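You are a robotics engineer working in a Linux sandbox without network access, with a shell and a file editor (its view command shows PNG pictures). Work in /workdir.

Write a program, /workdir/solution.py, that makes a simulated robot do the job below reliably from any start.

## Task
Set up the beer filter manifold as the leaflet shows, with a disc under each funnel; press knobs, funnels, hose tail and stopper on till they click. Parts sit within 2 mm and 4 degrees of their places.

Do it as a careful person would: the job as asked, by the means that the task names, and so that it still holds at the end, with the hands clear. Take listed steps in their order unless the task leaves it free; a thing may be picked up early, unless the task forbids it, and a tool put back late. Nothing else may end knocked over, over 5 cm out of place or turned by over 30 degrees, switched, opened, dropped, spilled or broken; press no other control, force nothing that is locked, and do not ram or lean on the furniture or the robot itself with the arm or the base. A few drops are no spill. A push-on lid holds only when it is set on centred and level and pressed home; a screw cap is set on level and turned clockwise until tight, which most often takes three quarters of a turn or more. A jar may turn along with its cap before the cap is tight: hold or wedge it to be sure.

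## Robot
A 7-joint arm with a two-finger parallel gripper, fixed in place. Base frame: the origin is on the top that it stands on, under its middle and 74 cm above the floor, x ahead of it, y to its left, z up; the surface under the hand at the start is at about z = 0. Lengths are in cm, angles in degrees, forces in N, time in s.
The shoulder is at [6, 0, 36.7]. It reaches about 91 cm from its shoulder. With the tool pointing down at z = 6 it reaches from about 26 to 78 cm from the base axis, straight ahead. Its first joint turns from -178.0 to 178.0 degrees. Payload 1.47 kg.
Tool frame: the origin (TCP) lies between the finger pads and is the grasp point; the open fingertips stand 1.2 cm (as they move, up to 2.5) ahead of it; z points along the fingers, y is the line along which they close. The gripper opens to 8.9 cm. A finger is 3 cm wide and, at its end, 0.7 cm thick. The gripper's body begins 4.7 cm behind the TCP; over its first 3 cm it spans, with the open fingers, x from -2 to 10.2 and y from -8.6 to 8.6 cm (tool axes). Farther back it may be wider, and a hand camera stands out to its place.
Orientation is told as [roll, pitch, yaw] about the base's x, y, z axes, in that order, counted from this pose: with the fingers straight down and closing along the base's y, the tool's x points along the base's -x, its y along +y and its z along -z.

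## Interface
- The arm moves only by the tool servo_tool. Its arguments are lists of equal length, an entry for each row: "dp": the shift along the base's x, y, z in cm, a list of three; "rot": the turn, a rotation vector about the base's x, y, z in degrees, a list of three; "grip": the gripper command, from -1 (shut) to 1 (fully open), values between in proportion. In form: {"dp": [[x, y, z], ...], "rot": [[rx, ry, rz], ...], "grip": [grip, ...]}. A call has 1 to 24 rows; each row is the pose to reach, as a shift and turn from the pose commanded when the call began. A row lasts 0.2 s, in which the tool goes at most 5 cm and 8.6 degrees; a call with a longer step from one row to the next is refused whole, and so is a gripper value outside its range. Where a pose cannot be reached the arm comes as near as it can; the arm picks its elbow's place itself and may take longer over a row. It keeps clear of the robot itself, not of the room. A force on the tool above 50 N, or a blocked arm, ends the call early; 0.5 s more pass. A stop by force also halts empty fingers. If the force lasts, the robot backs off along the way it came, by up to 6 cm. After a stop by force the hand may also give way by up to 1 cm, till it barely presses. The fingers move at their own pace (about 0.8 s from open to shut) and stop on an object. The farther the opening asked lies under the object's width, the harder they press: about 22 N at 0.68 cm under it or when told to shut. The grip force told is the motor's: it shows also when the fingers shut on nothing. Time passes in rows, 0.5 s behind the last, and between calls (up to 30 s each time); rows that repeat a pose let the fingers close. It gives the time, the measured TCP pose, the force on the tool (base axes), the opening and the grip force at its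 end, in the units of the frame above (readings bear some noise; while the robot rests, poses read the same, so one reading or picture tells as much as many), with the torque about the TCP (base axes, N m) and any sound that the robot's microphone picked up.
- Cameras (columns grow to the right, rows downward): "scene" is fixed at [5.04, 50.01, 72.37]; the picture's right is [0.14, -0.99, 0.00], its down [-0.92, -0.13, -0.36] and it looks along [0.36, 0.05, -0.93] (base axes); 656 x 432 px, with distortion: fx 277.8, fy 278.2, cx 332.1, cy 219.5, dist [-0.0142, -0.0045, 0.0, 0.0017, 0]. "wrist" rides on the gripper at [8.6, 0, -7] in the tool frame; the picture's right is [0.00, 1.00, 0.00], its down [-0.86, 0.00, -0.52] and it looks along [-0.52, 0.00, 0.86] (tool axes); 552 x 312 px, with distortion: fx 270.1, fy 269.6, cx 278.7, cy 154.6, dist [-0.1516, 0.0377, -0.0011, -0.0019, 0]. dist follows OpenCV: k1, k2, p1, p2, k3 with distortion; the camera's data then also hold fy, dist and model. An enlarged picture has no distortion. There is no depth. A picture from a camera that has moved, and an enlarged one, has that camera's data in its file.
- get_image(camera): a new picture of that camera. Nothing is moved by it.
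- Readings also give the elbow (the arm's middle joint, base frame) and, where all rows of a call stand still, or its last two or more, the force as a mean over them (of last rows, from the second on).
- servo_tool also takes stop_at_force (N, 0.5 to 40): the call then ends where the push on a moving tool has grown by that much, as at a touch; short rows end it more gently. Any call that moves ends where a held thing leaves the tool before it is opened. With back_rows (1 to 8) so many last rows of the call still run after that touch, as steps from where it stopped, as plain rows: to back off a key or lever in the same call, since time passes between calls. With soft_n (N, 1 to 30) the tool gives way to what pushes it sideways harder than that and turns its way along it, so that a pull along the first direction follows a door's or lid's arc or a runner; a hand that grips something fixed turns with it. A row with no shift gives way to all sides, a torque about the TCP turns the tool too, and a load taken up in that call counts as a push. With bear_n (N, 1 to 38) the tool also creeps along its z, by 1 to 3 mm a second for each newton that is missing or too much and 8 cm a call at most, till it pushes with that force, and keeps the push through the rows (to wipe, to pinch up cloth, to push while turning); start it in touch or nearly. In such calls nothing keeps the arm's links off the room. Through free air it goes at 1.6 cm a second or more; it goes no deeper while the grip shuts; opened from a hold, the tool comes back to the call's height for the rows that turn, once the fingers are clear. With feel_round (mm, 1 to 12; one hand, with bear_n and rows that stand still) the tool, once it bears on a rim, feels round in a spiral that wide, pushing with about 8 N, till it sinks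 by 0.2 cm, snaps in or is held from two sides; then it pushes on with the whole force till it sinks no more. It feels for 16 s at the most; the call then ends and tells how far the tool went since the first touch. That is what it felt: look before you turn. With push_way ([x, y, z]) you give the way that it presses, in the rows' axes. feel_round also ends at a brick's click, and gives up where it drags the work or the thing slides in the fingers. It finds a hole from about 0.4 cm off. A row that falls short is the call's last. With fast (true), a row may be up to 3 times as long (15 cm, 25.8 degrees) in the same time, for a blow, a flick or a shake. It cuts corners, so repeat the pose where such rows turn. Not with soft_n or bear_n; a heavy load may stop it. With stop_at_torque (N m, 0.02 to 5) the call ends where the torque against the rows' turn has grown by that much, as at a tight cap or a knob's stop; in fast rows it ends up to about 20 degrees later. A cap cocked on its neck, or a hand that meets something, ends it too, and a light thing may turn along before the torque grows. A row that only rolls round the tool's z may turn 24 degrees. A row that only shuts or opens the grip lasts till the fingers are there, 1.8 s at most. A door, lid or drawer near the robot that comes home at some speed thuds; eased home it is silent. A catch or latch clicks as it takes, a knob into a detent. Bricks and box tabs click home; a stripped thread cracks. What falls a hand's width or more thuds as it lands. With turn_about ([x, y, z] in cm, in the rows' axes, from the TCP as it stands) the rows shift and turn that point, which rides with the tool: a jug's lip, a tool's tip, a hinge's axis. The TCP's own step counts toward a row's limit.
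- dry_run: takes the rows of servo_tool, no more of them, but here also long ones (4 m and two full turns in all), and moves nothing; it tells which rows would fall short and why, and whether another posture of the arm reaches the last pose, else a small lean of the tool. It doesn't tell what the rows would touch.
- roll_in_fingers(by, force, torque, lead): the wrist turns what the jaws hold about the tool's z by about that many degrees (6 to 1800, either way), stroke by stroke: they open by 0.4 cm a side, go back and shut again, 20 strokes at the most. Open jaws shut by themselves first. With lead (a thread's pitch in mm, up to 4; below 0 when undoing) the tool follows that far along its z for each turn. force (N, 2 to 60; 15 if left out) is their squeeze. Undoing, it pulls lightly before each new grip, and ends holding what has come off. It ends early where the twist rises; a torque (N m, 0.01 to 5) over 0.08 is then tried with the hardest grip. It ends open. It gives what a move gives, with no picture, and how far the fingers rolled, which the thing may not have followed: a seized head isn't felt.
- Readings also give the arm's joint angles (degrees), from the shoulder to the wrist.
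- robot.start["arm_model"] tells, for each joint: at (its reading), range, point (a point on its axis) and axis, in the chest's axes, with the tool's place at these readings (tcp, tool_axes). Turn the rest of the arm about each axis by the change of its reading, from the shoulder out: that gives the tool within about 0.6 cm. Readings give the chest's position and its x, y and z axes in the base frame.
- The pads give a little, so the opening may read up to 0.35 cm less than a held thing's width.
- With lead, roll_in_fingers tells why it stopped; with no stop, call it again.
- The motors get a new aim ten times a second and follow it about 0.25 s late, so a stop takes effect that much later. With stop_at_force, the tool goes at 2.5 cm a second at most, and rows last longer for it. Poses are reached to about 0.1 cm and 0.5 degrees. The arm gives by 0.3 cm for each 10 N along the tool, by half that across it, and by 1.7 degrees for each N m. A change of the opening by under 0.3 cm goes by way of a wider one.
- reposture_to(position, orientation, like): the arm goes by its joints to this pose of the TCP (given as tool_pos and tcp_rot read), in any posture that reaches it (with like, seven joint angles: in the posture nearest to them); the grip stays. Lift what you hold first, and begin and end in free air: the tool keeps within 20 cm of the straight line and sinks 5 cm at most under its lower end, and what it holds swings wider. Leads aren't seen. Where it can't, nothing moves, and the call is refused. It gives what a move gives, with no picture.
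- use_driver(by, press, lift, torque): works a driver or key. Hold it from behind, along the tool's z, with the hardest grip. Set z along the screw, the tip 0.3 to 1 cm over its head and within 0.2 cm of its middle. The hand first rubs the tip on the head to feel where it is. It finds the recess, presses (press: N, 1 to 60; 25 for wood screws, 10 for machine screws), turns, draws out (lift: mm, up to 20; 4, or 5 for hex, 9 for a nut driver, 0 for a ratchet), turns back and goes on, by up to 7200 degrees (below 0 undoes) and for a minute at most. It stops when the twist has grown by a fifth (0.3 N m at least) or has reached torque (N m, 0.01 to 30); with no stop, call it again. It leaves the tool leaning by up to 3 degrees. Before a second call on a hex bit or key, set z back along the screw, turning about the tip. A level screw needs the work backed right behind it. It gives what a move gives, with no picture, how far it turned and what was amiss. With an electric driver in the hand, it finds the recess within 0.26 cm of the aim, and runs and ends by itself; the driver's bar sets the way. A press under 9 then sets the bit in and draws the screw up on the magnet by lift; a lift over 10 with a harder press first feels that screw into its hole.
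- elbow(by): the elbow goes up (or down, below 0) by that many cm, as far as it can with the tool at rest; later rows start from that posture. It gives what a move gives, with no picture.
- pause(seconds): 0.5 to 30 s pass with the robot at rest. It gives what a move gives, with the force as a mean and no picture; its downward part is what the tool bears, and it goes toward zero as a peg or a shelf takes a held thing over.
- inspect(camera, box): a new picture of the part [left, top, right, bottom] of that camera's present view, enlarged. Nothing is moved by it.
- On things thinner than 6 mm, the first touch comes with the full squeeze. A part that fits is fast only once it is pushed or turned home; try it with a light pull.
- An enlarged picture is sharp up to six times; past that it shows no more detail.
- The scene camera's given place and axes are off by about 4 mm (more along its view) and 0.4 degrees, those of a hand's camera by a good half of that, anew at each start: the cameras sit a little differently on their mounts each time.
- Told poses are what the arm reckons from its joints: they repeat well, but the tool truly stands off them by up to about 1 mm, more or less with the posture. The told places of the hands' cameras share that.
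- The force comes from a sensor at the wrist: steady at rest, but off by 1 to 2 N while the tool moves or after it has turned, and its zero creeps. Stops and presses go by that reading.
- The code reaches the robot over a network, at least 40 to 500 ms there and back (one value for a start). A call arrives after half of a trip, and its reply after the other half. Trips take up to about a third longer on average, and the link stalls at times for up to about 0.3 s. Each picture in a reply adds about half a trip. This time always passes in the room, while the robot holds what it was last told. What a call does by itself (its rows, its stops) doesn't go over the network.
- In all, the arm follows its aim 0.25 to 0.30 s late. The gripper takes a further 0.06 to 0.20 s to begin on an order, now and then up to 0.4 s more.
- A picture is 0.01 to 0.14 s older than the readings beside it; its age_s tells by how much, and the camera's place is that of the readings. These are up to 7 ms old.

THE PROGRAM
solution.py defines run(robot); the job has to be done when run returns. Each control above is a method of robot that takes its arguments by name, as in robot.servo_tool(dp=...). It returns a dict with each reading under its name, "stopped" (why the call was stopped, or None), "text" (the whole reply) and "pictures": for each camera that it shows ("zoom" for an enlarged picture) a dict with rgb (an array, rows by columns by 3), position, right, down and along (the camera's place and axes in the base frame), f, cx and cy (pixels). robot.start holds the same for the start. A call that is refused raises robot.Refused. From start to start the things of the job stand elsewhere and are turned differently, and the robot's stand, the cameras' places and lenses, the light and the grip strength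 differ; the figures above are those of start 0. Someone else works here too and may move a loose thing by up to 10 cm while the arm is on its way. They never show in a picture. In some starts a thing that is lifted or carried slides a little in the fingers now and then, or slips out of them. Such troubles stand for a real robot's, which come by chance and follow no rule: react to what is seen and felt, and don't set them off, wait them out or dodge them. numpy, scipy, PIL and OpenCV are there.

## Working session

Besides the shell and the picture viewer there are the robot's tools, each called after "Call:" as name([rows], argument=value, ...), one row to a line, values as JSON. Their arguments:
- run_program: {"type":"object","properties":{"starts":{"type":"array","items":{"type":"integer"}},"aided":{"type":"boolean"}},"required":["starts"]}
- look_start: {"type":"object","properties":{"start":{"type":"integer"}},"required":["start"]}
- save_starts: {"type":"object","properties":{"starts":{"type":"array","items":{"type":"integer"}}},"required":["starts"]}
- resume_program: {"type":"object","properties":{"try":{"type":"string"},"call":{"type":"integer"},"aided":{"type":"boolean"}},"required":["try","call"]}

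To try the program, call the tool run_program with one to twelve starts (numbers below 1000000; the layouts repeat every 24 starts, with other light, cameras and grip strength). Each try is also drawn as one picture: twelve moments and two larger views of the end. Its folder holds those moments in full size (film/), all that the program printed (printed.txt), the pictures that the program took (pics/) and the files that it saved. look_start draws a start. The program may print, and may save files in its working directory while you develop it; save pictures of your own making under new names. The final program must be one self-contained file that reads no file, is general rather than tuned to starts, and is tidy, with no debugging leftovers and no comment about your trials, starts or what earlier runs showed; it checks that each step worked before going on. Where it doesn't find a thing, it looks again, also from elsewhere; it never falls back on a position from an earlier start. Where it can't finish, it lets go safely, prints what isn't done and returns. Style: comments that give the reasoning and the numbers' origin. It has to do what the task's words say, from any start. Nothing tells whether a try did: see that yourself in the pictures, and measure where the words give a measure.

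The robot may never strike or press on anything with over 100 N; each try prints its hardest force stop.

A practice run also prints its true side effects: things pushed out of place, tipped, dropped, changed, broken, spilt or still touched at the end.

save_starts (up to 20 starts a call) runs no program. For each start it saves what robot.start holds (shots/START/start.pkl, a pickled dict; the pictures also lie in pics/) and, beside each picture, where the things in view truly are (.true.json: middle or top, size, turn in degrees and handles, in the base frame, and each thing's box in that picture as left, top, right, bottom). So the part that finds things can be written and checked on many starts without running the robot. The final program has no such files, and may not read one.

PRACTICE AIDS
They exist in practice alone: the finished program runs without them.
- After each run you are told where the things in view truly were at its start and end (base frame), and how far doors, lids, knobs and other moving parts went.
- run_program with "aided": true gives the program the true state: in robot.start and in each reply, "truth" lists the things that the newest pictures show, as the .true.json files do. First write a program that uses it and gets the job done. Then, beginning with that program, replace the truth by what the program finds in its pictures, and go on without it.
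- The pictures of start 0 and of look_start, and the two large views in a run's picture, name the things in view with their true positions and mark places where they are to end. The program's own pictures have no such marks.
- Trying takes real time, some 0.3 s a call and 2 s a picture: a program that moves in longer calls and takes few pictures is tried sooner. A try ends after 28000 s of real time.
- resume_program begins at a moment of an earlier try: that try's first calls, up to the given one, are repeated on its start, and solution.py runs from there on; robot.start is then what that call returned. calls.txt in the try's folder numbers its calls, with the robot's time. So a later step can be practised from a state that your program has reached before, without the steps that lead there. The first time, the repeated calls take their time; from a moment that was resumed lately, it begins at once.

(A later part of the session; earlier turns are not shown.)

```bash
cd /workdir && cat src/e_arm.py src/f_plan.py
```

```text
class Setback(Exception):
    """A step did not work; the job may go on from a fresh look."""


class Refusal(Setback):
    """The robot would not make a move."""


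class Dropped(Setback):
    """The held part has left the fingers."""


DOWN = np.diag([-1.0, 1.0, -1.0])  # the tool's axes at roll, pitch and yaw 0
WIDEST = 8.88


def hand(place, heading, lean=0.0):
    """A tool pose with the camera toward the heading and the fingers leaning that way from straight down."""
    return Pose(place, turn([0, 0, heading - 180]) @ DOWN @ turn([0, lean, 0]))


def fingertip(gap):
    """How far the fingertips stand ahead of the TCP: they swing on links 5.5 cm long."""
    return np.sqrt(5.5 ** 2 - (gap / 2 - 0.85) ** 2) - 3.0


def touching(point, lean, gap):
    """A tool pose with the fingertips on the point: flat, or with their lower corner if they lean."""
    axes = hand(point, 0, lean).axes
    return Pose(point - axes @ [-1.4 * np.sign(lean), 0, fingertip(gap)], axes)


def hand_balls(gap):
    """Balls (x, y, z, radius) in the tool frame that enclose the hand at this opening."""
    tip, y = fingertip(gap), gap / 2
    finger = ([(x, y + 0.35, tip - 0.33, 0.35) for x in (-1.3, -0.65, 0, 0.65, 1.3)]
              + [(x, y + 0.7, tip - back, 0.7) for x in (-1, 0, 1) for back in (1.35, 2.4, 3.5)]
              + [(0, y + out, tip - back, 1.6) for out, back in ((1.5, 4.9), (2.6, 6.0), (3.7, 7.2), (3.2, 8.6))])
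    half = finger + [(0, 1, -6.9, 2.3), (0, 3.2, -7, 2.4), (0, 2.5, -10, 3.5), (0, 2, -14, 4.1)]
    middle = ([(9.3, 0, -8.2, 2.6), (6, 0, -11, 1.6), (-4, 0, -9.2, 2.4), (-4, 0, -11.5, 2.4)]  # the camera, and the box on the back
              + [(0, 0, z, 5.2) for z in (-18, -22, -26)])
    return np.array(half + [(x, -side, z, r) for x, side, z, r in half] + middle)


def finger_screens(tool, gap):
    """The fingers as things that hide parts of a picture."""
    tip = fingertip(gap)
    fingers = [box(tool, (-1.7, low, tip - 7), (1.7, low + 1.8, tip + 0.1), 0) for low in (gap / 2 - 0.05, -gap / 2 - 1.75)]
    links = [box(tool, (-1.7, low, tip - 9), (1.7, low + 5, tip - 3.9), 0) for low in (gap / 2, -gap / 2 - 5)]
    return [(block, block.pose) for block in fingers + links]


class Kinematics:
    """The arm's joints as robot.start tells them."""

    def __init__(self, start):
        model, chest = start["arm_model"], np.array(start["chest position"])
        self.at, self.axes, self.points = np.array(model["at"]), unit(model["axis"]), np.array(model["point"]) + chest
        self.tool = Pose(np.array(model["tcp"]) + chest, Rotation.from_matrix(np.array(model["tool_axes"]).T).as_matrix())
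        # A few degrees are kept from each stop; below 30 the elbow is all but straight.
        self.limits = np.array(model["range"]) + [5.0, -5.0]
        self.limits[3] = 30, self.limits[3, 1] + 2

    def forward(self, joints):
        """For rows of joint angles: the tool's places and axes, and the joints' points and axes."""
        axes, shift, points, ways = np.tile(np.eye(3), (len(joints), 1, 1)), np.zeros((len(joints), 3)), [], []
        for j, (way, point) in enumerate(zip(self.axes, self.points)):
            points.append(axes @ point + shift)
            ways.append(axes @ way)
            axes = axes @ turn(np.outer(joints[:, j] - self.at[j], way))
            shift = points[-1] - axes @ point
        return axes @ self.tool.place + shift, axes @ self.tool.axes, np.stack(points, 1), np.stack(ways, 1)

    def poses(self, joints):
        return [Pose(*both) for both in zip(*self.forward(joints)[:2])]

    def solve(self, poses, seeds=None):
        """Joint angles for each pose, with the elbow up or else near the seeds, and whether they reach it."""
        places, axes = np.array([p.place for p in poses]), np.array([p.axes for p in poses])
        if seeds is None:
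            wrists = places - 24 * axes[:, :, 2] - SHOULDER
            base = bearing(wrists.T)
            heading = np.array([bearing(turn(swing(a[:, 2], -UP)) @ a[:, 0]) for a in axes])
            seeds = np.outer(np.ones(len(poses)), [0, 10, 0, 120, 0, 50, 0])
            seeds[:, 0], seeds[:, 6] = base, wrap(base - heading)
        joints = np.array(np.broadcast_to(seeds, (len(poses), 7)), float)
        rest = joints.copy()
        for step in range(45):
            now, now_axes, points, ways = self.forward(joints)
            # A radian of turn counts like 20 cm, about the hand's length.
            error = np.c_[places - now, 20 * np.radians(turn_vector(axes @ now_axes.transpose(0, 2, 1)))]
            rates = np.concatenate([np.cross(ways, now[:, None] - points), 20 * ways], 2)
            inverse = rates @ np.linalg.inv(rates.transpose(0, 2, 1) @ rates + (9 if step < 15 else 0.5) * np.eye(6))
            wish = np.clip(joints, *(self.limits + [6, -6]).T) - joints
            wish[:, 2] += 0.5 * (rest - joints)[:, 2]
            wish = np.radians(wish) * (step < 35)
            change = wish + np.einsum("nji,ni->nj", inverse, error - np.einsum("nji,nj->ni", rates, wish))
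            change = np.degrees(change) / np.maximum(np.abs(change).max(1, keepdims=True) / 0.3, 1)
            joints = np.clip(joints + change, *self.limits.T)
        return joints, np.linalg.norm(error, axis=1) < 0.1

    def link_balls(self, joints):
        """Balls along the forearm, from the elbow to the wrist."""
        points = self.forward(joints)[2]
        centres = np.stack([points[:, 3] + (points[:, 5] - points[:, 3]) * t for t in np.linspace(0, 1, 6)], 1)
        return np.concatenate([centres, np.full(centres.shape[:2] + (1,), 7.5)], 2)


def through(corners, step):
    """Poses that lead from the first corner straight through the others, at most that many cm and 6 degrees apart."""
    poses = []
    for a, b in zip(corners, corners[1:]):
        shift, spin = b.place - a.place, turn_vector(b.axes @ a.axes.T)
        count = int(np.ceil(max(np.linalg.norm(shift) / step, np.linalg.norm(spin) / 6) - 1e-6))
        poses += [Pose(a.place + shift * t, turn(spin * t) @ a.axes) for t in np.linspace(0, 1, count + 1)[1:]]
    return poses


class Arm:
    """The robot's controls, with the pose last commanded, the latest readings and the sounds heard."""

    def __init__(self, robot):
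        self.robot, self.kinematics, self.rig, self.sounds = robot, Kinematics(robot.start), Rig(), []
        self.grip, self.load, self.is_still = 1.0, None, True
        self.note(robot.start)
        self.aim, self.lens = self.tool, robot.start["pictures"]["wrist"]
        self.mount = self.tool.inverse() @ Pose(self.lens["position"], np.array([self.lens[k] for k in ("right", "down", "along")]).T)

    def note(self, reading):
        if "tool_pos" in reading:
            self.tool = Pose(reading["tool_pos"], Rotation.from_euler("xyz", reading["tcp_rot"], degrees=True).as_matrix() @ DOWN)
            self.joints, self.force = np.array(reading["joint angles"]), np.array(reading["contact_force"])
            self.gap = reading["finger_gap"]
        self.sounds += re.findall(r"snap|pop", " ".join(re.findall(r"heard:.*", reading["text"])))
        return reading

    def run(self, control, aim, **arguments):
        """Make a call that should end with the tool commanded to the aim; True if it ran to its end."""
        try:
            stopped = self.note(getattr(self.robot, control)(**arguments))["stopped"]
        except self.robot.Refused as refusal:
            raise Refusal(f"a move was refused: {refusal}") from refusal
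        self.is_still = control != "reposture_to"  # the arm is still settling when that call returns
        if stopped and "on the row's line" in stopped:
            way = aim.place - self.aim.place
            share = np.clip((self.tool.place - self.aim.place) @ way / max(way @ way, 1e-9), 0, 1)
            self.aim = self.aim.turned(share * turn_vector(aim.axes @ self.aim.axes.T), self.aim.place).shifted(share * way)
        else:
            self.aim = self.tool if stopped or "bear_n" in arguments else aim
        if self.load and self.gap < 0.7:  # no part is that thin
            self.load = None
            raise Dropped("it slipped out of the fingers")
        return not stopped

    def rows(self, poses, **options):
        for first in range(0, len(poses), 24):
            batch = poses[first:first + 24]
            if not self.run("servo_tool", batch[-1], **self.offsets(batch), **options):
                return False
        return True

    def offsets(self, poses):
        return dict(dp=[(p.place - self.aim.place).tolist() for p in poses], grip=[self.grip] * len(poses),
                    rot=[turn_vector(p.axes @ self.aim.axes.T).tolist() for p in poses])

    def line(self, goal, step=2.0, **options):
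        """Go straight to the goal, by that many cm a row; True if nothing stopped the tool."""
        return self.rows(through([self.aim, goal], step), **options)

    def shift(self, by, step=2.0, **options):
        return self.line(self.aim.shifted(by), step, **options)

    def trim(self, goal, within=0.04):
        """Work off what the motors leave between the told pose and a goal close by."""
        for _ in range(3):
            miss, twist = goal.place - self.tool.place, turn_vector(goal.axes @ self.tool.axes.T)
            if np.linalg.norm(miss) < within and np.linalg.norm(twist) < 0.5:
                break
            self.line(self.aim.turned(twist, self.aim.place).shifted(miss), 0.5)

    def can_reach(self, goal):
        poses = through([self.aim, goal], 4) or [goal]
        return "fall short" not in self.note(self.robot.dry_run(**self.offsets(poses)))["text"]

    def feel_round(self, force):
        """Bear down with that force and feel, in a spiral 4 mm wide, for the way in."""
        self.rows([self.aim] * 3, bear_n=force, feel_round=4, push_way=[0, 0, -1])

    def lowest(self):
        """The height of the hand's lowest point."""
        balls = placed(hand_balls(self.gap), [self.tool])[0]
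        return (balls[:, 2] - balls[:, 3]).min()

    def has_clicked(self):
        """Was the last sound that of a part going home, and not that of one coming off?"""
        return self.sounds[-1:] == ["snap"]

    def open_to(self, gap):
        self.grip = float(np.clip(2 * gap / WIDEST - 1, -1, 1))
        self.rows([self.aim])

    def by_joints(self, joints, pose):
        # Yaw first, so that roll and pitch come out right for a level hand too.
        yaw = bearing((pose.axes @ DOWN)[:, 0])
        rest = turn(-yaw * UP) @ pose.axes @ DOWN
        angles = [bearing([rest[1, 1], -rest[1, 2]]), bearing([rest[0, 0], -rest[2, 0]]), yaw]
        return self.run("reposture_to", pose, position=pose.place.tolist(), orientation=np.array(angles).tolist(), like=joints.tolist())

    def held(self):
        """The pose of the part in the fingers."""
        return self.tool @ self.load.tool.inverse()

    def load_pieces(self):
        return [(self.load.kind.shape, self.held())] if self.load else []

    def camera(self, tool=None):
        return (tool or self.tool) @ self.mount @ self.rig.error

    def enlarged(self, corners):
        if not self.is_still:
            self.run("pause", self.aim, seconds=0.5)
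        picture = self.note(self.robot.inspect(camera="wrist", box=[int(c) for c in corners]))["pictures"]["zoom"]
        # Taking the camera's pose from the tool's keeps pictures and moves in one frame.
        return View(picture, self.tool @ self.mount, self.rig, finger_screens(self.tool, self.gap))

    def close_view(self, points, room):
        """An enlarged picture of the points, with that much room (cm) round each."""
        lens, size = self.lens, np.array(self.lens["rgb"].shape[1::-1])
        around = (np.reshape(points, (-1, 1, 3)) + room * np.vstack([np.eye(3), -np.eye(3)])).reshape(-1, 3)
        seen = self.camera().local(around)
        seen = np.c_[np.clip(seen[:, :2] / np.maximum(seen[:, 2:], 1), -1.3, 1.3), np.ones(len(seen))]
        matrix = np.array([[lens["f"], 0, lens["cx"]], [0, lens["fy"], lens["cy"]], [0, 0, 1]])
        pixels = cv2.projectPoints(seen, np.zeros(3), np.zeros(3), matrix, np.array(lens["dist"], float))[0][:, 0]
        # The picture keeps the camera's proportions, and is sharp up to six times.
        half = size / 2 * np.clip((np.ptp(pixels, axis=0) / size).max(), 1 / 5, 1)
        middle = np.clip((pixels.min(0) + pixels.max(0)) / 2, half, size - half)
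        return self.enlarged([*(middle - half), *(middle + half)])
TABLE = box(Pose(), (-200, -200, -10), (200, 200, 0), 0)
CLUTTER = box(Pose(), (-200, -200, -10), (200, 200, 5), 0)  # ways keep above this, in case a part has been moved
TOUCH = 4.0  # N: the force reading is off by up to 2 while the tool moves
ROOM = 1.3  # how much wider than a part the fingers open for it
LEANS = [0] + [sign * lean for lean in (6, 13, 25, 40, 55, 70, 90, 115, 135) for sign in (1, -1)]
JOINT_STEPS = np.array([2, 2, 2, 2, 4, 4, 6.0])  # degrees by which each joint moves the hand some 2 cm
LOOK_BACK = 10.0  # from this far behind a grasp, the part shows in the middle of the picture
HOVER = 3.0  # a carried part arrives this high over its seat's rim, as it may have slid down in the fingers


class Grasp:
    """A way to hold a part: the tool's pose in the part's frame, the width between the pads, and its worth."""

    def __init__(self, kind, tool, width, worth=0.0):
        self.kind, self.tool, self.width, self.worth = kind, tool, width, worth

    def balls(self):
        """The held part, in the tool's frame."""
        return placed(self.kind.balls(), [self.tool.inverse()])[0]


def working_hand(width):
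    """The hand both shut on that width and opened for it."""
    return np.vstack([hand_balls(width), hand_balls(width + ROOM)])


def spun(pose, degrees):
    """The same place and axis, turned about that axis by so much from where its y is level."""
    return Pose(pose.place, turn(UP * bearing(pose.axis)) @ turn([0, angle(pose.axis, UP), 0]) @ turn(UP * degrees))


def room(tools, balls, blocks):
    """The least gap that the balls keep from the blocks, at each of the tool's poses."""
    return clearances(placed(balls, tools), blocks).min(1)


def grasps(kind, lean, ends):
    """The grasps with the fingers at this lean to the part's axis that fit at both ends of a trip.

    An end is the part's pose there, the blocks that are there whichever way the hand is turned, and the gap to keep.
    """
    axes, depths = hand((0, 0, 0), 0, lean).axes, np.arange(-0.5, 1.6, 0.05)
    for (rank, (width, low, high)), x in itertools.product(enumerate(kind.grips), (0, -0.6, 0.6, -1.1, 1.1, -1.3, 1.3) if lean else [0]):
        # The middle of the gripped stretch comes at x on the pad (3 cm wide), and at some depth from the tip.
        along = np.linspace(low - high, high - low, 21) / 2
        cover = np.minimum(1.5 - np.abs(x + along * axes[2, 0]), depths[:, None] - along * axes[2, 2])
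        firmness = np.clip(cover / 0.5, 0, 1).mean(1) * (high - low)
        tools = [Pose(UP * (low + high) / 2 - axes @ [x, 0, fingertip(width) - depth], axes) for depth in depths]
        spare = room(tools, hand_balls(width + 0.8), drums(Pose(), kind.bulk, 0.1))
        for pose, blocks, gap in ends:
            sides = [room([frame @ tool for tool in tools], working_hand(width), blocks) for frame in (spun(pose, 0), spun(pose, 180))]
            spare = np.minimum(spare, np.maximum(*sides) - gap)
        # Pad that is left beyond the stretch keeps hold of a part that slides.
        reserve = depths + (high - low) / 2 * abs(axes[2, 2])
        worth = np.sqrt(firmness) + 0.3 * np.minimum(spare, 0.3) + 0.2 * np.minimum(reserve, 1.6)
        worth[(spare < 0) | (firmness < min(0.25, (high - low) ** 2 / 6))] = -np.inf
        # A part that is held askew or at the pad's edge turns more easily when it is pressed.
        doubt = 1.2 * rank + 0.2 * abs(x) + (0.25 + 0.007 * abs(lean) if lean else 0)
        if np.isfinite(worth.max()):
            yield Grasp(kind, tools[worth.argmax()], width, worth.max() - doubt)


def backed(tool, distance):
    """The tool drawn back from a grasp, between its own way and straight up, with the part between the fingers' planes."""
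    return tool.shifted(distance * unit(UP - tool.axes[:, 1] * tool.axes[2, 1] - tool.axis))


def outward(tool):
    """The level direction in which the open fingers come off a part, toward the camera's side."""
    return level(bearing(tool.axes[:, 1]) + 90)


def comes_free(kind, pose, slide, blocks):
    """Can the part be slid that way and then lifted, without getting deeper into any block than it is?"""
    shifts = [slide * share for share in (0, 0.3, 0.6, 1)] + [slide + up * UP for up in (0.7, 1.5, 3, 4.5, 6)]
    gaps = clearances(placed(kind.balls(), [pose.shifted(shift) for shift in shifts]), blocks)
    # A block that it is deep in is a rack, and out of a rack's hole it comes straight up and in no other way.
    return np.where(gaps[0] < -0.9, not slide.any(), gaps.min(0) > np.minimum(gaps[0], 0) - 0.25).all()


def is_near(a, b):
    return np.linalg.norm(a.place - b.place) < 2 and np.trace(a.axes.T @ b.axes) > 2.8  # turned by under 26 degrees


class Stance:
    """A pose to work at, the pose and joints with which the arm arrives for it, the room round the hand, and its worth."""

    def __init__(self, tool, arrival, joints, gap, worth):
        self.tool, self.arrival, self.joints, self.gap, self.worth = tool, arrival, joints, gap, worth
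        self.slide = np.zeros(3)  # how the hand draws a part out from under something before it lifts it


class Trip:
    """How a part gets to a goal: the grasp, and the stances in which it is taken and left."""

    def __init__(self, thing, goal, grasp, pick, place):
        self.thing, self.goal, self.grasp, self.pick, self.place = thing, goal, grasp, pick, place
        self.worth, self.station = grasp.worth + pick.worth + place.worth, None


class Planner:
    """Chooses poses and ways that the arm reaches and that keep clear of the blocks."""

    def __init__(self, arm):
        self.arm, self.kinematics, self.failed = arm, arm.kinematics, []

    def forearm_room(self, joints, blocks):
        return clearances(self.kinematics.link_balls(joints), [block for block in blocks if block not in ROBOT_STAND] + [TABLE]).min(1)

    def best(self, ways, balls, blocks, least, merits=0.0):
        """Of the ways (each a list of tool poses, from the work to where the arm arrives), the best stance, if any."""
        if not ways:
            return None
        gaps = room([pose for way in ways for pose in way], balls, blocks).reshape(len(ways), -1).min(1)
        worth = 0.5 * np.minimum(gaps, 1) + 0.08 * np.minimum(gaps, 4) + merits
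        worth -= [sum(is_near(way[0], tool) or is_near(way[-1], tool) for tool in self.failed) for way in ways]
        chosen = np.flatnonzero(gaps > least)
        if not len(chosen):
            return None
        joints, reached = self.kinematics.solve([ways[i][-1] for i in chosen])
        deepest, also = self.kinematics.solve([ways[i][0] for i in chosen], joints)
        low, high = self.kinematics.limits.T
        play = np.minimum(np.minimum(joints, deepest) - low, high - np.maximum(joints, deepest)).min(1)
        worth = worth[chosen] + 0.02 * np.minimum(play, 15) - np.abs(joints - self.arm.joints).sum(1) / 2500 - np.abs(joints[:, 2]) / 300
        worth[~reached | ~also | (self.forearm_room(deepest, blocks) < 0.5) | (np.abs(deepest - joints).max(1) > 40)] = -np.inf
        i = worth.argmax()
        way = ways[chosen[i]]
        return Stance(way[0], way[-1], joints[i], gaps[chosen[i]], worth[i]) if np.isfinite(worth[i]) else None

    def stance(self, pose, grasp, blocks, taking=False, slide=0.0):
        """The best turn of the hand round the part's axis, to bring the part to that pose or to take it from there."""
        kind, balls = grasp.kind, working_hand(grasp.width)
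        tools = [spun(pose, a) @ grasp.tool for a in range(0, 360, 10)]
        tools = [tool for tool, gap in zip(tools, room(tools, balls, [TABLE]))
                 if gap > 0.1 and tool.axis[2] < 0.05 and abs(tool.axes[2, 1]) < 0.36]
        if tools:
            tools = [tool for tool, gap in zip(tools, room(tools, balls, blocks))
                     if gap > 0 and (not slide or comes_free(kind, pose, slide * outward(tool), blocks))]
        ways, merits, screens = [], [], screens_near(blocks, pose.place) if taking and tools else []
        for tool in tools:
            out = tool.shifted(slide * outward(tool))
            arrival = backed(out, LOOK_BACK) if taking else out.shifted(UP * (kind.entry + HOVER))
            ways.append([tool, tool.shifted(slide / 2 * outward(tool))] + [out.shifted(UP * up) for up in (0, 1.5, 3.5, 6)]
                        + [backed(out, far) for far in (2, 4.5, 7)] + [arrival])
            is_hidden = is_screened(kind.middle(pose)[None] + 0.4 * UP, self.arm.camera(backed(out, 4)).place, screens)[0]
            merits.append(-0.5 * (angle(tool.axis, -UP) / 60) ** 1.5 - 1.5 * abs(tool.axes[2, 1]) - 0.5 * is_hidden)
        stance = self.best(ways, balls, blocks, 0.0, np.array(merits))
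        if stance:
            stance.slide = slide * outward(stance.tool)
        return stance

    def trip(self, thing, goal, seat_blocks, blocks, slide=0.0):
        """The best trip that brings the part to the goal, or None."""
        if not slide and not comes_free(thing.kind, thing.pose, np.zeros(3), blocks):
            return None
        # A disc on the table is so thin that the fingertips have to come closer to it.
        ends, best = [(thing.pose, [TABLE], 0.12 if thing.kind is DISC else 0.2), (goal, seat_blocks + [TABLE], 0.1)], None
        if apart(thing.middle, goal.place) < 3:
            ends.append((thing.pose, seat_blocks + [TABLE], 0.02))
        for lean in LEANS:
            for grasp in grasps(thing.kind, lean, ends):
                # No two stances are worth more than 2 together.
                pick = (best is None or grasp.worth + 2 > best.worth) and self.stance(thing.pose, grasp, blocks + seat_blocks, True, slide)
                place = pick and self.stance(goal, grasp, blocks)
                if place and (best is None or grasp.worth + pick.worth + place.worth > best.worth):
                    best = Trip(thing, goal, grasp, pick, place)
            if best and lean <= 0 and angle(thing.pose.axis, goal.axis) < 5 and min(best.pick.gap, best.place.gap) > 0.3:
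                break
        return best

    def viewpoint(self, point, distance, heading, blocks, lean=15):
        """A stance from which the point shows above the fingers, as near that heading and lean as may be."""
        ways, merits, lines = [], [], []
        for swerve, slant, far in itertools.product(range(-180, 180, 20), {lean, 5, 30}, (distance, distance + 8)):
            tool = hand((0, 0, 0), heading + swerve, slant)
            camera = self.arm.camera(tool)
            sight = far * camera.axes @ unit([0, -0.2, 1])
            ways.append([tool.shifted(point - sight - camera.place)])
            merits.append(-abs(swerve) / 100 - abs(slant - lean) / 50 - (far - distance) / 20)
            lines.append(np.c_[point - np.outer(np.linspace(0.3, 1, 15), sight), np.ones(15)])
        hidden = clearances(np.array(lines), blocks).min(1) < 0
        return self.best(ways, self.swept(), blocks + [TABLE], 2.0, np.array(merits) - 3 * hidden)

    def swept(self):
        balls = hand_balls(max(self.arm.gap, 0))
        return np.vstack([balls, self.arm.load.balls()]) if self.arm.load else balls

    def spare_room(self, poses, ends, blocks):
        """By how much the hand and its load keep more than 3 cm from the blocks, at each pose of a way between two ends."""
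        gaps, places = room([*ends, *poses], self.swept(), blocks + [CLUTTER]), np.array([pose.place for pose in poses])
        # Close to either end there is only as much room as the end itself has.
        wanted = np.min([gap - 0.3 + 0.25 * np.linalg.norm(places - end.place, axis=1) for end, gap in zip(ends, gaps)], axis=0)
        return gaps[2:] - np.minimum(wanted, 3)

    def room_along(self, corners, blocks):
        """The room to spare on a way that runs straight, in joint angles, from corner to corner."""
        joints = np.vstack([np.linspace(a, b, int((np.abs(b - a) / JOINT_STEPS).max()) + 2) for a, b in zip(corners, corners[1:])])
        poses, forearm = self.kinematics.poses(joints), self.forearm_room(joints, blocks)
        return min(self.spare_room(poses, (poses[0], poses[-1]), blocks).min(), forearm.min() - min(1, forearm[0], forearm[-1]) + 0.3)

    def way(self, goal, joints, blocks):
        """Joint angles of the corners of the lowest clear way from here to the goal."""
        start, best = self.arm.joints, (-np.inf, None)
        for height in (0, 13, 18, 24, 31, 38, 45):
            for inward in (False, True):
                ends = [Pose([*end.place[:2], max(end.place[2], height)], end.axes) for end in (self.arm.tool, goal)]
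                if inward:
                    radii = [apart(end.place, SHOULDER) for end in ends]
                    ends = [end.shifted(level(bearing(end.place - SHOULDER)) * (np.clip(r, 36, 46) - r)) for end, r in zip(ends, radii)]
                tops = self.kinematics.solve(ends, np.array([start, joints]))[0]  # as near as the arm comes will do
                corners = [start, *[top for top, end in zip(tops, (start, joints)) if np.abs(top - end).max() > 2], joints]
                spare = self.room_along(corners, blocks)
                if spare >= 0:
                    return corners
                best = max(best, (spare, corners), key=lambda pair: pair[0])
        if best[0] < -1.5:
            # From a little higher up, or to another goal, there may be one.
            self.failed.append(goal)
            self.arm.shift(6 * UP, 1.0, stop_at_force=TOUCH)
            raise Setback("there is no clear way")
        return best[1]

    def travel(self, goal, joints, blocks):
        corners = self.way(goal, joints, blocks)
        # In pieces, so that the arm's own way between them keeps to the one that was checked; short ones keep a load slow.
        piece = JOINT_STEPS * (6 if self.arm.load else 22)
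        steps = np.vstack([np.linspace(a, b, int((np.abs(b - a) / piece).max()) + 2)[1:] for a, b in zip(corners, corners[1:])])
        for step, pose in zip(steps, self.kinematics.poses(steps)[:-1] + [goal]):
            try:
                arrived = self.arm.by_joints(step, pose)
            except Refusal:
                # It found no way past itself. On the same way in rows, it picks its elbow's place anew.
                arrived = self.arm.rows(self.kinematics.poses(np.linspace(self.arm.joints, step, 72))[1:-1] + [pose])
            if not arrived:
                self.failed.append(goal)
                raise Setback("the arm was stopped on its way")

    def carry(self, lane, goal, joints, blocks):
        """Bring the load to the goal above the lane's points, slowly and as low as is clear. False if that can't be done.

        A part that slips out then lands close by, and gently.
        """
        arm = self.arm
        length = np.cumsum([0, *np.linalg.norm(np.diff(lane, axis=0), axis=1)])
        shares = np.linspace(0, 1, int(max(length[-1] / 1.9, abs(joints - arm.joints)[3:].max() / 5)) + 2)
        points = np.array([np.interp(shares * length[-1], length, column) for column in lane.T]).T
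        # The hand is turned as on the joints' straight way, so that the wrist stays within its stops.
        seeds = arm.joints + np.outer(shares, joints - arm.joints)
        places, axes = self.kinematics.forward(seeds)[:2]
        swerves = wrap(bearing((points - SHOULDER).T) - bearing((places - SHOULDER).T))
        flat, heights = [Pose(*both) for both in zip(points, turn(np.outer(swerves, UP)) @ axes)], np.arange(7.0, 45)
        clear = self.spare_room([pose.shifted(z * UP) for pose in flat for z in heights], (arm.aim, goal), blocks).reshape(len(flat), -1) >= 0
        needed = [arm.aim.place[2], *heights[clear.argmax(1)][1:-1], goal.place[2]]
        # It climbs and sinks no more steeply than 2 in 1, except over the ends.
        climbs = (needed - 2 * np.abs(shares - shares[:, None]) * max(length[-1], len(shares) / 2)).max(1)
        poses = [pose.shifted(z * UP) for pose, z in zip(flat, climbs)]
        seeds[:, 0] += swerves
        postures, reached = self.kinematics.solve(poses, seeds)
        # In rows the arm picks its elbow's place itself, so the forearm needs room to spare.
        if not (clear.any(1) & reached).all() or self.forearm_room(postures, blocks).min() < 2 or np.abs(np.diff(postures, axis=0)).max() > 25:
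            return False
        return arm.rows(through([arm.aim, *poses], 2.0)) and arm.line(goal)
```

```bash
cd /workdir && cat src/g_bench.py
```

```text
UNEXPLORED = box(Pose(), (-200, -200, 0), (200, 200, 31), 0)  # nothing on the table is taller than the leaflet


def ground_room(spots, blocks):
    """How far each spot on the table, and the air above it, is from the blocks."""
    return room([Pose(spot) for spot in spots], np.array([[0, 0, z, 0] for z in (1, 4, 8, 16)], float), blocks)


class Bench:
    """What is known of the table and the things on it, and the looks that keep it up to date."""

    def __init__(self, arm, planner):
        self.arm, self.planner, self.stations, self.manifold = arm, planner, manifold_stations(), None
        self.fixtures, self.loose, self.doubted, self.table, self.is_calibrated = [UNEXPLORED], [], [], None, False
        self.sweeps = 0

    def blocks(self, *but):
        blocks = ROBOT_STAND + POST + self.fixtures + [block for thing in self.loose if thing not in but for block in thing.blocks()]
        if self.manifold is not None:
            blocks += manifold_frame_blocks(self.manifold)
            blocks += [block for station in self.stations if station not in but for block in station.blocks(self.manifold)]
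        return blocks

    def pieces(self):
        return [piece for station in self.stations for piece in station.pieces(Pose())]

    def missing(self, kind):
        """How many parts of the kind are neither on the manifold nor known to be on the table."""
        wanted = sum(taken is kind for station in self.stations for taken, _ in station.takes[station.filled:])
        return wanted - sum(thing.kind is kind for thing in self.loose)

    def go(self, pose, joints):
        if not (self.arm.load and self.planner.carry(self.lane(self.arm.aim.place, pose.place), pose, joints, self.blocks())):
            self.planner.travel(pose, joints, self.blocks())

    def lane(self, start, end):
        """Points on the table from start to end, where a part that slipped out would be easiest to get back."""
        spots = np.array([(x, y, 0.0) for x, y in grid(range(-9, 73, 3), range(-66, 67, 3)) if 24 < apart((x, y), SHOULDER) < 68])
        spots = np.vstack([start * [1, 1, 0], end * [1, 1, 0], spots])
        stand, manifold, anything = (ground_room(spots, blocks) for blocks in (ROBOT_STAND, manifold_frame_blocks(self.manifold), self.blocks()))
        # What rolls off the table or under the robot's plate is lost, and what rolls under the pipe nearly so.
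        lost = np.maximum(np.minimum(-self.table.distance(spots), stand), 0)
        risk = 1 + 40 * np.exp(-lost / 5) + 12 * np.exp(-manifold / 4) + 4 * np.exp(-anything / 3)
        lengths = cdist(spots, spots) + 1e-3
        # Longer steps are a last resort, for ends beyond the grid.
        costs = lengths * (risk + risk[:, None]) * np.where(lengths < 7, 1, lengths)
        before, chosen = dijkstra(costs, indices=1, return_predecessors=True)[1], [0]
        while chosen[-1] != 1:
            chosen.append(before[chosen[-1]])
        return spots[chosen]

    def views_of(self, point, span, distance, headings, lean=15):
        """Pictures of the point and that much (cm) round it, from as near those headings as may be."""
        views = []
        for heading in headings:
            stance = self.planner.viewpoint(point, distance, heading, self.blocks(), lean)
            if stance is None:
                raise Setback("there is nowhere to look from")
            self.go(stance.arrival, stance.joints)
            views.append(self.arm.close_view(point, span))
        return views

    def sweep(self):
        """Pictures of all the table within reach, from an arc round the robot that differs from the last one."""
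        radius, offset = ((40, 0), (44, 9), (38, -5))[self.sweeps % 3]
        views, size = [], np.tile(self.arm.lens["rgb"].shape[1::-1], 2)
        self.sweeps += 1
        for i, heading in enumerate(offset + np.arange(-108, 109, 18) * (1 if self.arm.joints[0] < 0 else -1)):
            tool = hand(SHOULDER + radius * level(heading) + 45 * UP, heading + 90, 18)
            self.go(tool, self.arm.kinematics.solve([tool])[0][0])
            self.fixtures, self.loose = [UNEXPLORED], []
            # The picture's wide side lies along the reach. Its inner half needs only every other stop.
            views += [self.arm.enlarged(size * [left, 0.045, left + 0.507, 0.552]) for left in (0.428, 0.138)[:2 - i % 2]]
        return views

    def survey(self):
        """Find everything afresh."""
        chart = Chart(self.sweep())
        balance(self.arm.rig, chart.views)
        table = find_table(chart)
        leaflet, manifold = find_leaflet(chart, table), find_manifold(chart, self.pieces())
        if not self.is_calibrated:
            self.arm.rig.error = Pose()
            manifold = calibrate(self.arm.rig, chart.views, self.pieces(), manifold)
        manifold, score = fit(chart.views, self.pieces(), manifold, (0.5, 0.5, FIXED), (FIXED, FIXED, 1), 0.4)
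        if leaflet is None or score < LIKELY:
            raise Setback("the leaflet or the manifold did not show")
        self.manifold, self.table, self.fixtures = manifold, table, leaflet_blocks(leaflet)
        self.fixtures += find_racks(chart, self.blocks())
        self.add_parts(chart)
        if not self.is_calibrated:
            # Close views from all sides tell the camera's mounting, which the fine work rests on.
            middle, outward = manifold.place + 8 * UP, bearing(manifold.place - SHOULDER)
            views = self.views_of(middle, 7, 16, outward + np.array([0, 90, -90, 180]), lean=0)
            views += self.views_of(middle, 9, 18, outward + np.array([90, -90]), lean=30)
            self.manifold = calibrate(self.arm.rig, views + chart.views, self.pieces(), manifold)
            self.is_calibrated = True

    def add_parts(self, chart, near=None):
        # Those that are easiest to tell come first, and rule out their places for the others.
        for kind in (FUNNEL, LID, DISC, KNOB, TAIL, HEAD, STOPPER):
            if self.missing(kind) > 0:
                for thing in find_parts(chart, kind, self.missing(kind), self.table, self.blocks(), near, self.doubted):
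                    self.loose.append(grounded(thing, thing.middle + 40 * UP, 0.6))
                    self.fixtures += self.loose[-1].stand()

    def look_round(self, point):
        """Bring the loose parts near the point up to date."""
        spot = np.array([point[0], point[1], 2.0])
        views = self.views_of(spot, 15, 38, bearing(spot - SHOULDER) + np.array([70, 0, -70]))
        for thing in [thing for thing in self.loose if apart(thing.middle, spot) < 12]:
            seen = refine(views, thing, self.blocks(thing), 0.5)
            if seen.score < SURE or not seen.is_like(thing, 0.7):
                self.loose.remove(thing)
        self.add_parts(Chart(views), spot)

    def look_under(self):
        """Look aslant under the pipe and under the robot's plate, where a small part may have rolled."""
        side = bearing(self.manifold.axes[:, 1])
        looks = [(self.manifold.apply([x, 0, 1]), side + back) for back in (0, 180) for x in (-13, -4.7, 4.7, 13)]
        looks += [(np.array([x, y, 1.0]), heading) for x, y, heading in ((13, -6, 0), (13, 6, 0), (12, 18, 30), (3, 20, 90), (-8, 20, 80))]
        views = []
        for point, heading in looks:
            with contextlib.suppress(Setback):
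                views += self.views_of(point, 8, 26, [heading], lean=-25)
        self.add_parts(Chart(views))

    def close_look(self, thing):
        """The part as it shows from here, or None if it isn't where it was."""
        view, blocks = self.arm.close_view(thing.middle, thing.kind.shape.bound + 1.2), self.blocks(thing)
        screens = screens_near(blocks, thing.middle)
        if not thing.shows_in(view, screens):
            return thing
        guesses = [thing, scan(view.reduced(thing.middle, 12), thing.kind, thing.pose, 1.5, screens)]
        seen = max((refine([view], guess, blocks) for guess in guesses), key=lambda other: other.score)
        return grounded(seen, view.camera.place, 0.35) if seen.score > LIKELY else None

    def realign(self, station):
        """Correct the manifold's place and turn by a wide view of the station, as work on it may have shifted it."""
        about, held = station.spot + 6 * UP, self.arm.load_pieces()
        views = [self.arm.close_view(self.manifold.apply(about), 14)]
        guess = slid(views, self.pieces(), self.manifold, about, held)[0]
        pose, score = fit(views, self.pieces(), guess, (0.5, 0.5, FIXED), (FIXED, FIXED, 1), 0.4, about, held)
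        if score > max(LIKELY, 0.1 + match(views, [(shape, self.manifold @ own) for shape, own in self.pieces()], held)):
            self.manifold = pose

    def locate(self, station, view):
        """Correct the manifold's place by what the view shows of the station; False if it isn't there."""
        held, about = self.arm.load_pieces(), station.seat(Pose()).place
        pose, score = max((fit([view], station.pieces(Pose()), self.manifold, (0.5, 0.5, FIXED), [FIXED] * 3, reach, about, held)
                           for reach in (0.3, 0.9)), key=lambda pair: pair[1])
        if score > LIKELY:
            self.manifold = pose
        return score > LIKELY

    def is_unmoved(self, station):
        """Does the manifold round the station still show where it was measured?"""
        view = self.arm.close_view(station.seat(self.manifold).place, 12)
        pieces = [piece for other in self.stations if apart(other.spot, station.spot) < 12 for piece in other.pieces(self.manifold)]
        return match([view], pieces, self.arm.load_pieces()) > 0.25

    def on_station(self, station, layer, views):
        """The station's part of that layer as the views show it, in its seat or on its rim, and whether it is seated."""
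        kind, seat = station.takes[layer][0], station.seat(self.manifold, layer)
        screens, middle = station.pieces(self.manifold)[:layer + 1] + self.arm.load_pieces(), kind.middle(seat)
        # It may be in, on top of the rim, or caught on one side. The seat's own rings would mislead a fit from one start.
        caught = [seat.shifted(UP * kind.entry / 2).turned(6 * level(a), middle) for a in range(0, 360, 60)]
        coarse = views[0].reduced(middle, 20)
        guesses = sorted((scan(coarse, kind, pose, 1.5, screens) for pose in [seat, seat.shifted(UP * kind.entry), *caught]),
                         key=lambda guess: -guess.score)
        fits = [fit(views, [(kind.shape, Pose())], pose, [0.5] * 3, [5] * 3, 0.25, kind.shape.middle, screens)
                for pose in [seat] + [guess.pose for guess in guesses[:4]]]
        things = [Thing(kind, pose, score * max(colour_match(view, kind, pose) for view in views)) for pose, score in fits]

        def is_seated(thing):
            # Caught on one side, a part tilts by 5 degrees or more. Its size tells its height only roughly,
            # so its place is read off at the seat's height.
            spot = views[0].at_height(views[0].pixels(thing.middle), middle[2])
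            return thing.score > LIKELY and thing.tilt < 2.5 and abs(thing.middle[2] - middle[2]) < kind.entry / 2 and apart(spot, middle) < 0.35

        best = max(things, key=lambda thing: thing.score + 0.06 * is_seated(thing))
        return best, is_seated(best)

    def is_ready(self, station, view):
        """Does the view show a socket's next seat free, and the part that it is on in its place?"""
        layer = station.filled
        return station.fitting is not SOCKET or (self.on_station(station, layer, [view])[0].score < SURE
                                                 and (layer == 0 or self.on_station(station, layer - 1, [view])[1]))

    def inspect(self, station, layer):
        """Go and look at the station's part of that layer from two sides, aslant, so that a tilt shows."""
        kind, seat = station.takes[layer][0], station.seat(self.manifold, layer)
        headings = bearing(self.arm.tool.axes[:, 1]) + np.array([90, 180])
        views = self.views_of(kind.middle(seat), kind.shape.bound + 1.5, 19 + kind.shape.height / 2, headings, lean=-10)
        self.realign(station)
        return self.on_station(station, layer, views[::-1])

    def clear_ground(self, near, *but):
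        """The spot within easy reach, and well in from the table's edge, that has most room round it."""
        spots = np.array([SHOULDER + r * level(a) for r in range(38, 58, 4) for a in range(-100, 101, 4)])
        spots = spots[self.table.distance(spots) < -13]
        return spots[np.argmax(np.minimum(ground_room(spots, self.blocks(*but)), 13) - 0.06 * np.linalg.norm(spots - near, axis=1))]
```

```bash
cd /workdir && cat src/h_job.py
```

```text
PUSH = 9.0  # N: most clicks take less, and the pads begin to slip at 13
PRESS = 15.0  # N: for a stiff click, once the part is in its seat
STIFFNESS = 22.0  # N for each cm that the tool is sent on after it has touched
PATIENCE = 24  # steps in a row that may bring no part onto the manifold


class Job:
    """Takes the parts to the manifold one by one, in the leaflet's order, and checks each."""

    def __init__(self, robot):
        self.arm = Arm(robot)
        self.planner = Planner(self.arm)
        self.bench = Bench(self.arm, self.planner)
        # What needs a fresh look after a setback: spots on the table, stations, or everything.
        self.stale, self.unsure, self.lost, self.searches = [], [], True, 0

    def next_kind(self):
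        return next((kind for kind in KINDS if any(station.wants() is kind for station in self.bench.stations)), None)

    def work(self):
        self.arm.line(Pose([*self.arm.tool.place[:2], 42], self.arm.tool.axes), 4)
        most, idle = 0, 0
        while self.next_kind():
            if idle == PATIENCE:
                raise Setback(f"a {self.next_kind().name} could not be put on")
            try:
                self.step(self.next_kind())
            except Setback as setback:
                print(f"Looking again, as {setback}.")
                if isinstance(setback, Dropped):
                    self.stale.append(self.arm.tool.place)
                    self.arm.shift(5 * UP, 1.0)
            done = sum(station.filled for station in self.bench.stations)
            most, idle, self.searches = (done, 0, 0) if done > most else (most, idle + 1, self.searches)

    def step(self, kind):
        """Clear up what the last step left in doubt, or else move the next part."""
        if self.arm.load:
            self.set_down(self.arm.load.kind.resting(self.bench.clear_ground(self.arm.tool.place), 0))
        elif self.lost:
            self.bench.survey()
            self.stale, self.lost = [], False
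        elif self.unsure:
            self.examine(self.unsure.pop())
        else:
            self.move(self.find(kind))
        if self.next_kind() is None:
            self.review()

    def move(self, thing):
        trip = self.plan(thing)
        # The seat is measured with the hand still empty, unless the part itself is in the way.
        is_sighted = trip.station and apart(thing.middle, trip.goal.place) > 4
        if is_sighted:
            self.sight(trip)
        self.approach(trip)
        self.take(trip)
        if trip.station:
            self.put_on(trip, is_sighted)
        else:
            self.set_down(trip.goal)

    def find(self, kind):
        """The next part of the kind. Toppled ones go first, as they need most room on the manifold."""
        bench = self.bench
        while self.stale:
            bench.look_round(self.stale.pop())
        things = [thing for thing in bench.loose if thing.kind is kind]
        if not things:
            # In turn: on the whole table, under things, and on the manifold itself.
            self.searches += 1
            if self.searches % 3 == 1:
                self.lost = True
            elif self.searches % 3 == 2:
                bench.look_under()
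            else:
                self.unsure = [station for station in bench.stations if station.wants() is kind]
            raise Setback(f"no {kind.name} showed")
        return max(things, key=lambda thing: (thing.score > SURE, thing.tilt > 4, -apart(thing.middle, bench.manifold.place)))

    def plan(self, thing):
        """A trip to a seat or else, if the part is hemmed in or the wrong way up, to clear ground."""
        bench, kind = self.bench, thing.kind
        stations = sorted((station for station in bench.stations if station.wants() is kind),
                          key=lambda station: apart(station.seat(bench.manifold).place, thing.middle) > 3)
        # The fingertips that hold a disc land on the head's rim, and it sinks the rest of the way between them.
        shorts, slides = [1.7] if kind is DISC else [0, kind.entry / 2], (0, 3.5, -3.5) if kind.lowest(thing.pose) < 0.4 else [0]
        for slide, short, station in itertools.product(slides, shorts, stations):
            goal = station.seat(bench.manifold).shifted(short * UP)
            trip = self.planner.trip(thing, goal, station.blocks(bench.manifold), bench.blocks(thing, station), slide)
            if trip:
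                trip.station = station
                return trip
        spot = bench.clear_ground(thing.middle, thing)
        for slide, tilt, swerve in itertools.product(slides, kind.tilts, (0, 70, -70)):
            goal = kind.resting(spot, tilt, bearing(SHOULDER - spot) + swerve)
            trip = tilt < thing.tilt + 15 and (tilt % 180 or not swerve) and self.planner.trip(thing, goal, [], bench.blocks(thing), slide)
            if trip:
                return trip
        bench.loose.remove(thing)
        bench.doubted.append(thing)
        self.stale.append(thing.middle)
        raise Setback(f"there is no way to grasp the {kind.name}")

    def approach(self, trip):
        """Bring the open fingers round the part, looking at it twice on the way."""
        self.arm.open_to(trip.grasp.width + ROOM)
        self.bench.go(trip.pick.arrival, trip.pick.joints)
        try:
            for distance in (4.0, 0.0):
                self.close_in(trip, distance)
        except Setback:
            self.arm.shift(trip.pick.slide, 1.0)
            self.arm.line(trip.pick.arrival, 1.0)
            raise
        self.arm.trim(trip.pick.tool)

    def close_in(self, trip, distance):
        """Correct the trip by a close look, and go on till the hand is that far from the grasp."""
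        arm, bench, thing = self.arm, self.bench, trip.thing
        seen = bench.close_look(thing)
        bench.loose.remove(thing)
        if seen is None:
            bench.doubted.append(thing)
            self.stale.append(thing.middle)
            raise Setback(f"the {thing.kind.name} is not where it was")
        bench.loose.append(seen)
        if not seen.is_like(thing, 0.8):
            raise Setback(f"the {thing.kind.name} lies otherwise than it seemed")
        tool = trip.pick.tool.turned(swing(thing.pose.axis, seen.pose.axis), thing.middle).shifted(seen.middle - thing.middle)
        trip.thing, trip.pick.tool = seen, tool
        corners = [arm.aim, backed(tool.shifted(trip.pick.slide), distance)] + [tool] * (distance == 0)
        if not arm.can_reach(tool) or not arm.rows(through(corners, 0.4), stop_at_force=TOUCH):
            self.planner.failed.append(tool)
            self.stale.append(thing.middle)
            raise Setback(f"the hand did not get to the {thing.kind.name}")

    def take(self, trip):
        self.arm.open_to(0)
        if abs(self.arm.gap - trip.grasp.width) > 0.4:
            self.planner.failed.append(trip.pick.tool)
            self.stale.append(trip.thing.middle)
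            self.let_go(max(self.arm.gap, trip.grasp.width), trip.pick.slide)
            raise Setback(f"the fingers did not close on the {trip.thing.kind.name}")
        self.bench.loose.remove(trip.thing)
        self.arm.load = trip.grasp
        # Straight up, as it may stand in a rack.
        out = self.arm.aim.shifted(trip.pick.slide)
        self.arm.rows(through([self.arm.aim, out, out.shifted(6 * UP)], 0.5))

    def let_go(self, width, slide=0.0):
        self.arm.load = None
        self.arm.open_to(width + ROOM)
        out = self.arm.aim.shifted(slide)
        self.arm.rows(through([self.arm.aim, out, backed(out, 7)], 1.0))

    def measure_load(self):
        """Learn from a picture how the part sits in the fingers."""
        arm, kind, pose = self.arm, self.arm.load.kind, self.arm.held()
        view = arm.close_view(kind.middle(pose), kind.shape.bound + 0.8).reduced(pose.place, 40)
        axes, sight = arm.tool.axes, view.camera.axes
        # Between flat pads it can only slide along them and turn about the line on which they close.
        # The pads hide how wide a disc is, and so how far off; it is taken to slide along the fingers.
        spreads, plane, depths = ((FIXED, 0.1, 0.5), axes.T[1:], [0]) if kind is DISC else ((0.5, 0.1, 0.5), sight.T[:2], [0, 0.7])

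        def fitted(guess):
            return fit([view], [(kind.shape, Pose())], guess, spreads, (1, 10, 1), 0.3, kind.shape.middle, axes=axes)

        fits = [fitted(pose)]
        if fits[0][1] < SURE + 0.15:
            coarse = view.reduced(pose.place, 14)
            guesses = [scan(coarse, kind, pose.turned(tilt * axes[:, 1], kind.middle(pose)).shifted(far * sight[:, 2]), 1.5, plane=plane)
                       for tilt in range(-24, 25, 8) for far in depths]
            fits += [fitted(guess.pose) for guess in sorted(guesses, key=lambda guess: -guess.score)[:4]]
        best, score = max(fits, key=lambda pair: pair[1])
        if score > LIKELY:
            arm.load.tool = best.inverse() @ arm.tool

    def tool_for(self, goal):
        """The tool's pose, turned as little as may be, that puts the held part at the goal."""
        part = self.arm.held()
        return self.arm.tool.turned(swing(part.axis, goal.axis), part.place).shifted(goal.place - part.place)

    def set_down(self, goal):
        """Lower the held part onto the table till it touches."""
        arm, bench, grasp = self.arm, self.bench, self.arm.load
        self.measure_load()
        stances = (self.planner.stance(goal.shifted(up * UP), grasp, bench.blocks()) for up in (0, 0.5, 1.5))
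        stance = next(filter(None, stances), None)
        if stance is None:
            raise Setback(f"there is no way to set the {grasp.kind.name} down")
        bench.go(stance.arrival, stance.joints)
        if arm.line(stance.tool.shifted(1.5 * UP), 0.4, stop_at_force=TOUCH):
            arm.shift(-3.5 * UP, 0.15, stop_at_force=TOUCH)
        bench.loose.append(Thing(grasp.kind, arm.held().shifted(-UP * grasp.kind.lowest(arm.held())), 1.0))
        self.let_go(grasp.width)

    def put_on(self, trip, is_sighted):
        arm, bench, station, kind = self.arm, self.bench, trip.station, trip.thing.kind
        self.unsure.append(station)
        for attempt in range(3):
            if attempt or not is_sighted:
                self.sight(trip)
            seat = station.seat(bench.manifold)
            bench.go(trip.place.arrival.shifted((seat.place - trip.goal.place) * [1, 1, 0]), trip.place.joints)
            if is_sighted and not attempt and not bench.is_unmoved(station):
                continue
            self.measure_load()
            if self.insert(seat):
                self.let_go(trip.grasp.width)
                if kind is DISC:
                    self.square_up(station)
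                view = arm.close_view(kind.middle(seat), kind.shape.bound + 0.8)
                if not self.accept(station, bench.on_station(station, station.filled, [view])[1]):
                    raise Setback(f"the {kind.name} is not home")
                return
            arm.shift(UP * (seat.place[2] + kind.entry + HOVER - arm.held().place[2]), 0.5)
        self.planner.failed.append(trip.place.tool)
        raise Setback(f"the {kind.name} did not go into its seat")

    def sight(self, trip):
        """Measure where the seat is, with the hand turned as it will be there, so that the arm's errors cancel."""
        bench, tool = self.bench, trip.place.tool
        heading, lean = bearing(outward(tool)), max(np.degrees(np.arctan2(tool.axis @ outward(tool), -tool.axis[2])), -15)
        rim = trip.station.seat(bench.manifold).place + trip.thing.kind.entry * UP
        distance = np.linalg.norm(self.arm.camera(tool).place - trip.goal.place) + HOVER
        for swerve in (0, 90):
            view = bench.views_of(rim, 3.2, distance, [heading + swerve], lean)[0]
            bench.realign(trip.station)
            if bench.locate(trip.station, view) and bench.is_ready(trip.station, view):
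                return
        self.lost, self.unsure = True, [*self.unsure, trip.station]
        raise Setback(f"the {trip.station.name} is not as it was left")

    def insert(self, seat):
        """Lower the held part into its seat and push it home. False if it stays on the rim."""
        arm, kind = self.arm, self.arm.load.kind
        # What meets the seat first is the part's foot or, round a disc, the fingertips.
        lead = max(arm.held().place[2] - arm.lowest(), 0) if kind is DISC else 0
        gate = self.tool_for(seat.shifted(UP * (kind.entry + lead + 0.35)))
        if not arm.can_reach(self.tool_for(seat)) or not arm.line(gate, 0.4, stop_at_force=TOUCH):
            return False
        arm.trim(gate)
        arm.sounds.clear()

        def push(force):
            arm.shift(UP * (seat.place[2] - force / STIFFNESS - 0.15 - arm.held().place[2]), 0.15, stop_at_force=force)
            if kind is DISC:
                return arm.held().place[2] < seat.place[2] + 0.22 or arm.lowest() < seat.place[2] + kind.entry + 0.15
            return arm.has_clicked() or arm.held().place[2] < seat.place[2] + max(kind.entry - 0.45, 0.25)

        force = TOUCH if kind is DISC else PUSH
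        if not push(force):
            # The chamfers catch only about 0.12 cm, which is no more than the arm's own error at times.
            arm.feel_round(min(force, 7.0))
            if not push(force):
                return False
        if kind.clicks and not arm.has_clicked():
            push(PRESS)
        return True

    def accept(self, station, is_seated):
        """Count the station's next part as on if it is seated and, where it must, has clicked."""
        is_home = is_seated and (self.arm.has_clicked() or not station.wants().clicks)
        if is_home:
            station.filled += 1
            self.unsure = [other for other in self.unsure if other is not station]
            self.arm.sounds.clear()
        return is_home

    def examine(self, station):
        """Find out what a setback has left on the station, and put it right."""
        bench, kind, layer = self.bench, station.wants(), station.filled
        seen, is_seated = bench.inspect(station, layer)
        seat = station.seat(bench.manifold)
        bench.loose = [thing for thing in bench.loose if not thing.is_like(seen, 1.5)]
        if seen.score < LIKELY:
            self.stale.append(seat.place)
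            if layer and not bench.inspect(station, layer - 1)[1]:
                station.filled -= 1
                self.unsure.append(station)
            return
        if self.accept(station, is_seated):
            return
        if kind is DISC:  # too little of it stands over the rim for the pads to take it again
            self.unsure.append(station)
            self.square_up(station)
            return
        if apart(seen.pose.place, seat.place) < 0.4:
            self.unsure.append(station)
            self.press(station)
            seen, is_seated = bench.inspect(self.unsure.pop(), layer)
        if not self.accept(station, is_seated):
            bench.loose.append(seen)
            self.move(seen)

    def square_up(self, station):
        """Nudge a disc into its recess from four sides, as it may have come to rest with one edge on the rim."""
        arm, point = self.arm, station.seat(self.bench.manifold).place + UP * (DISC.entry + 0.17)
        wide, snug = 7.6, 4.4
        tools = [touching(point, 0, snug).turned(UP * a, point) for a in range(0, 360, 10)]
        for _ in range(2):
            stance = self.planner.best([[tool, tool.shifted(3 * UP)] for tool in tools], np.vstack([hand_balls(wide), hand_balls(snug)]),
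                                       self.bench.blocks(station), 0.0)
            if stance is None:
                return
            arm.open_to(wide)
            self.bench.go(stance.arrival, stance.joints)
            for gap in (6.0, snug):
                # The fingertips swing down as they close.
                if not arm.line(stance.tool.shifted(UP * (fingertip(gap) - fingertip(snug))), 0.4, stop_at_force=TOUCH):
                    break
                arm.open_to(gap)
            else:
                # Each pad in turn goes as far as would put the disc against the recess's other wall.
                for side in (1, -1):
                    arm.trim(stance.tool.shifted(side * (snug / 2 - 1.92) * stance.tool.axes[:, 1]))
            self.let_go(arm.gap)
            tools = [tool for tool in tools if abs(tool.axes[:, 1] @ stance.tool.axes[:, 1]) < 0.4]

    def press(self, station):
        """Press on the part's top with the fingertips; on a funnel, with one on either side of its rim."""
        arm, kind = self.arm, station.wants()
        gap, force = 4.6 if kind is FUNNEL else 0.4, PRESS if kind.clicks else TOUCH
        stances = (self.planner.stance(station.seat(self.bench.manifold), Grasp(kind, touching(UP * kind.shape.height, lean, gap), gap),
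                                       self.bench.blocks(station)) for lean in LEANS[:7])
        stance = next(filter(None, stances), None)
        if stance:
            arm.open_to(gap)
            self.bench.go(stance.arrival, stance.joints)
            arm.line(stance.tool.shifted(-0.3 * UP), 0.1, stop_at_force=TOUCH)
            arm.shift(-UP * (force / STIFFNESS + 0.4), 0.06, stop_at_force=force)
            arm.shift(5 * UP, 1.0)

    def review(self):
        """Look once more at the lids, the only parts that are still loose."""
        for station in [station for station in self.bench.stations if station.takes[-1][0] is LID]:
            if not self.bench.inspect(station, station.filled - 1)[1]:
                station.filled -= 1
                self.unsure.append(station)

    def finish(self):
        """Put down whatever is held, and leave the hand open and well above the work."""
        with contextlib.suppress(Setback):
            if self.arm.load:
                self.step(self.arm.load.kind)
        with contextlib.suppress(Setback):
            self.arm.shift(8 * UP, 1.0, stop_at_force=TOUCH)
            if not self.arm.load:
                self.arm.open_to(WIDEST)


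def run(robot):
    job = Job(robot)
    try:
        job.work()
    except Setback as setback:
        print(f"Stopped, as {setback}.")
    job.finish()
    for station in job.bench.stations:
        for kind, _ in station.takes[station.filled:]:
            print(f"Not done: the {kind.name} on the {station.name}.")
```

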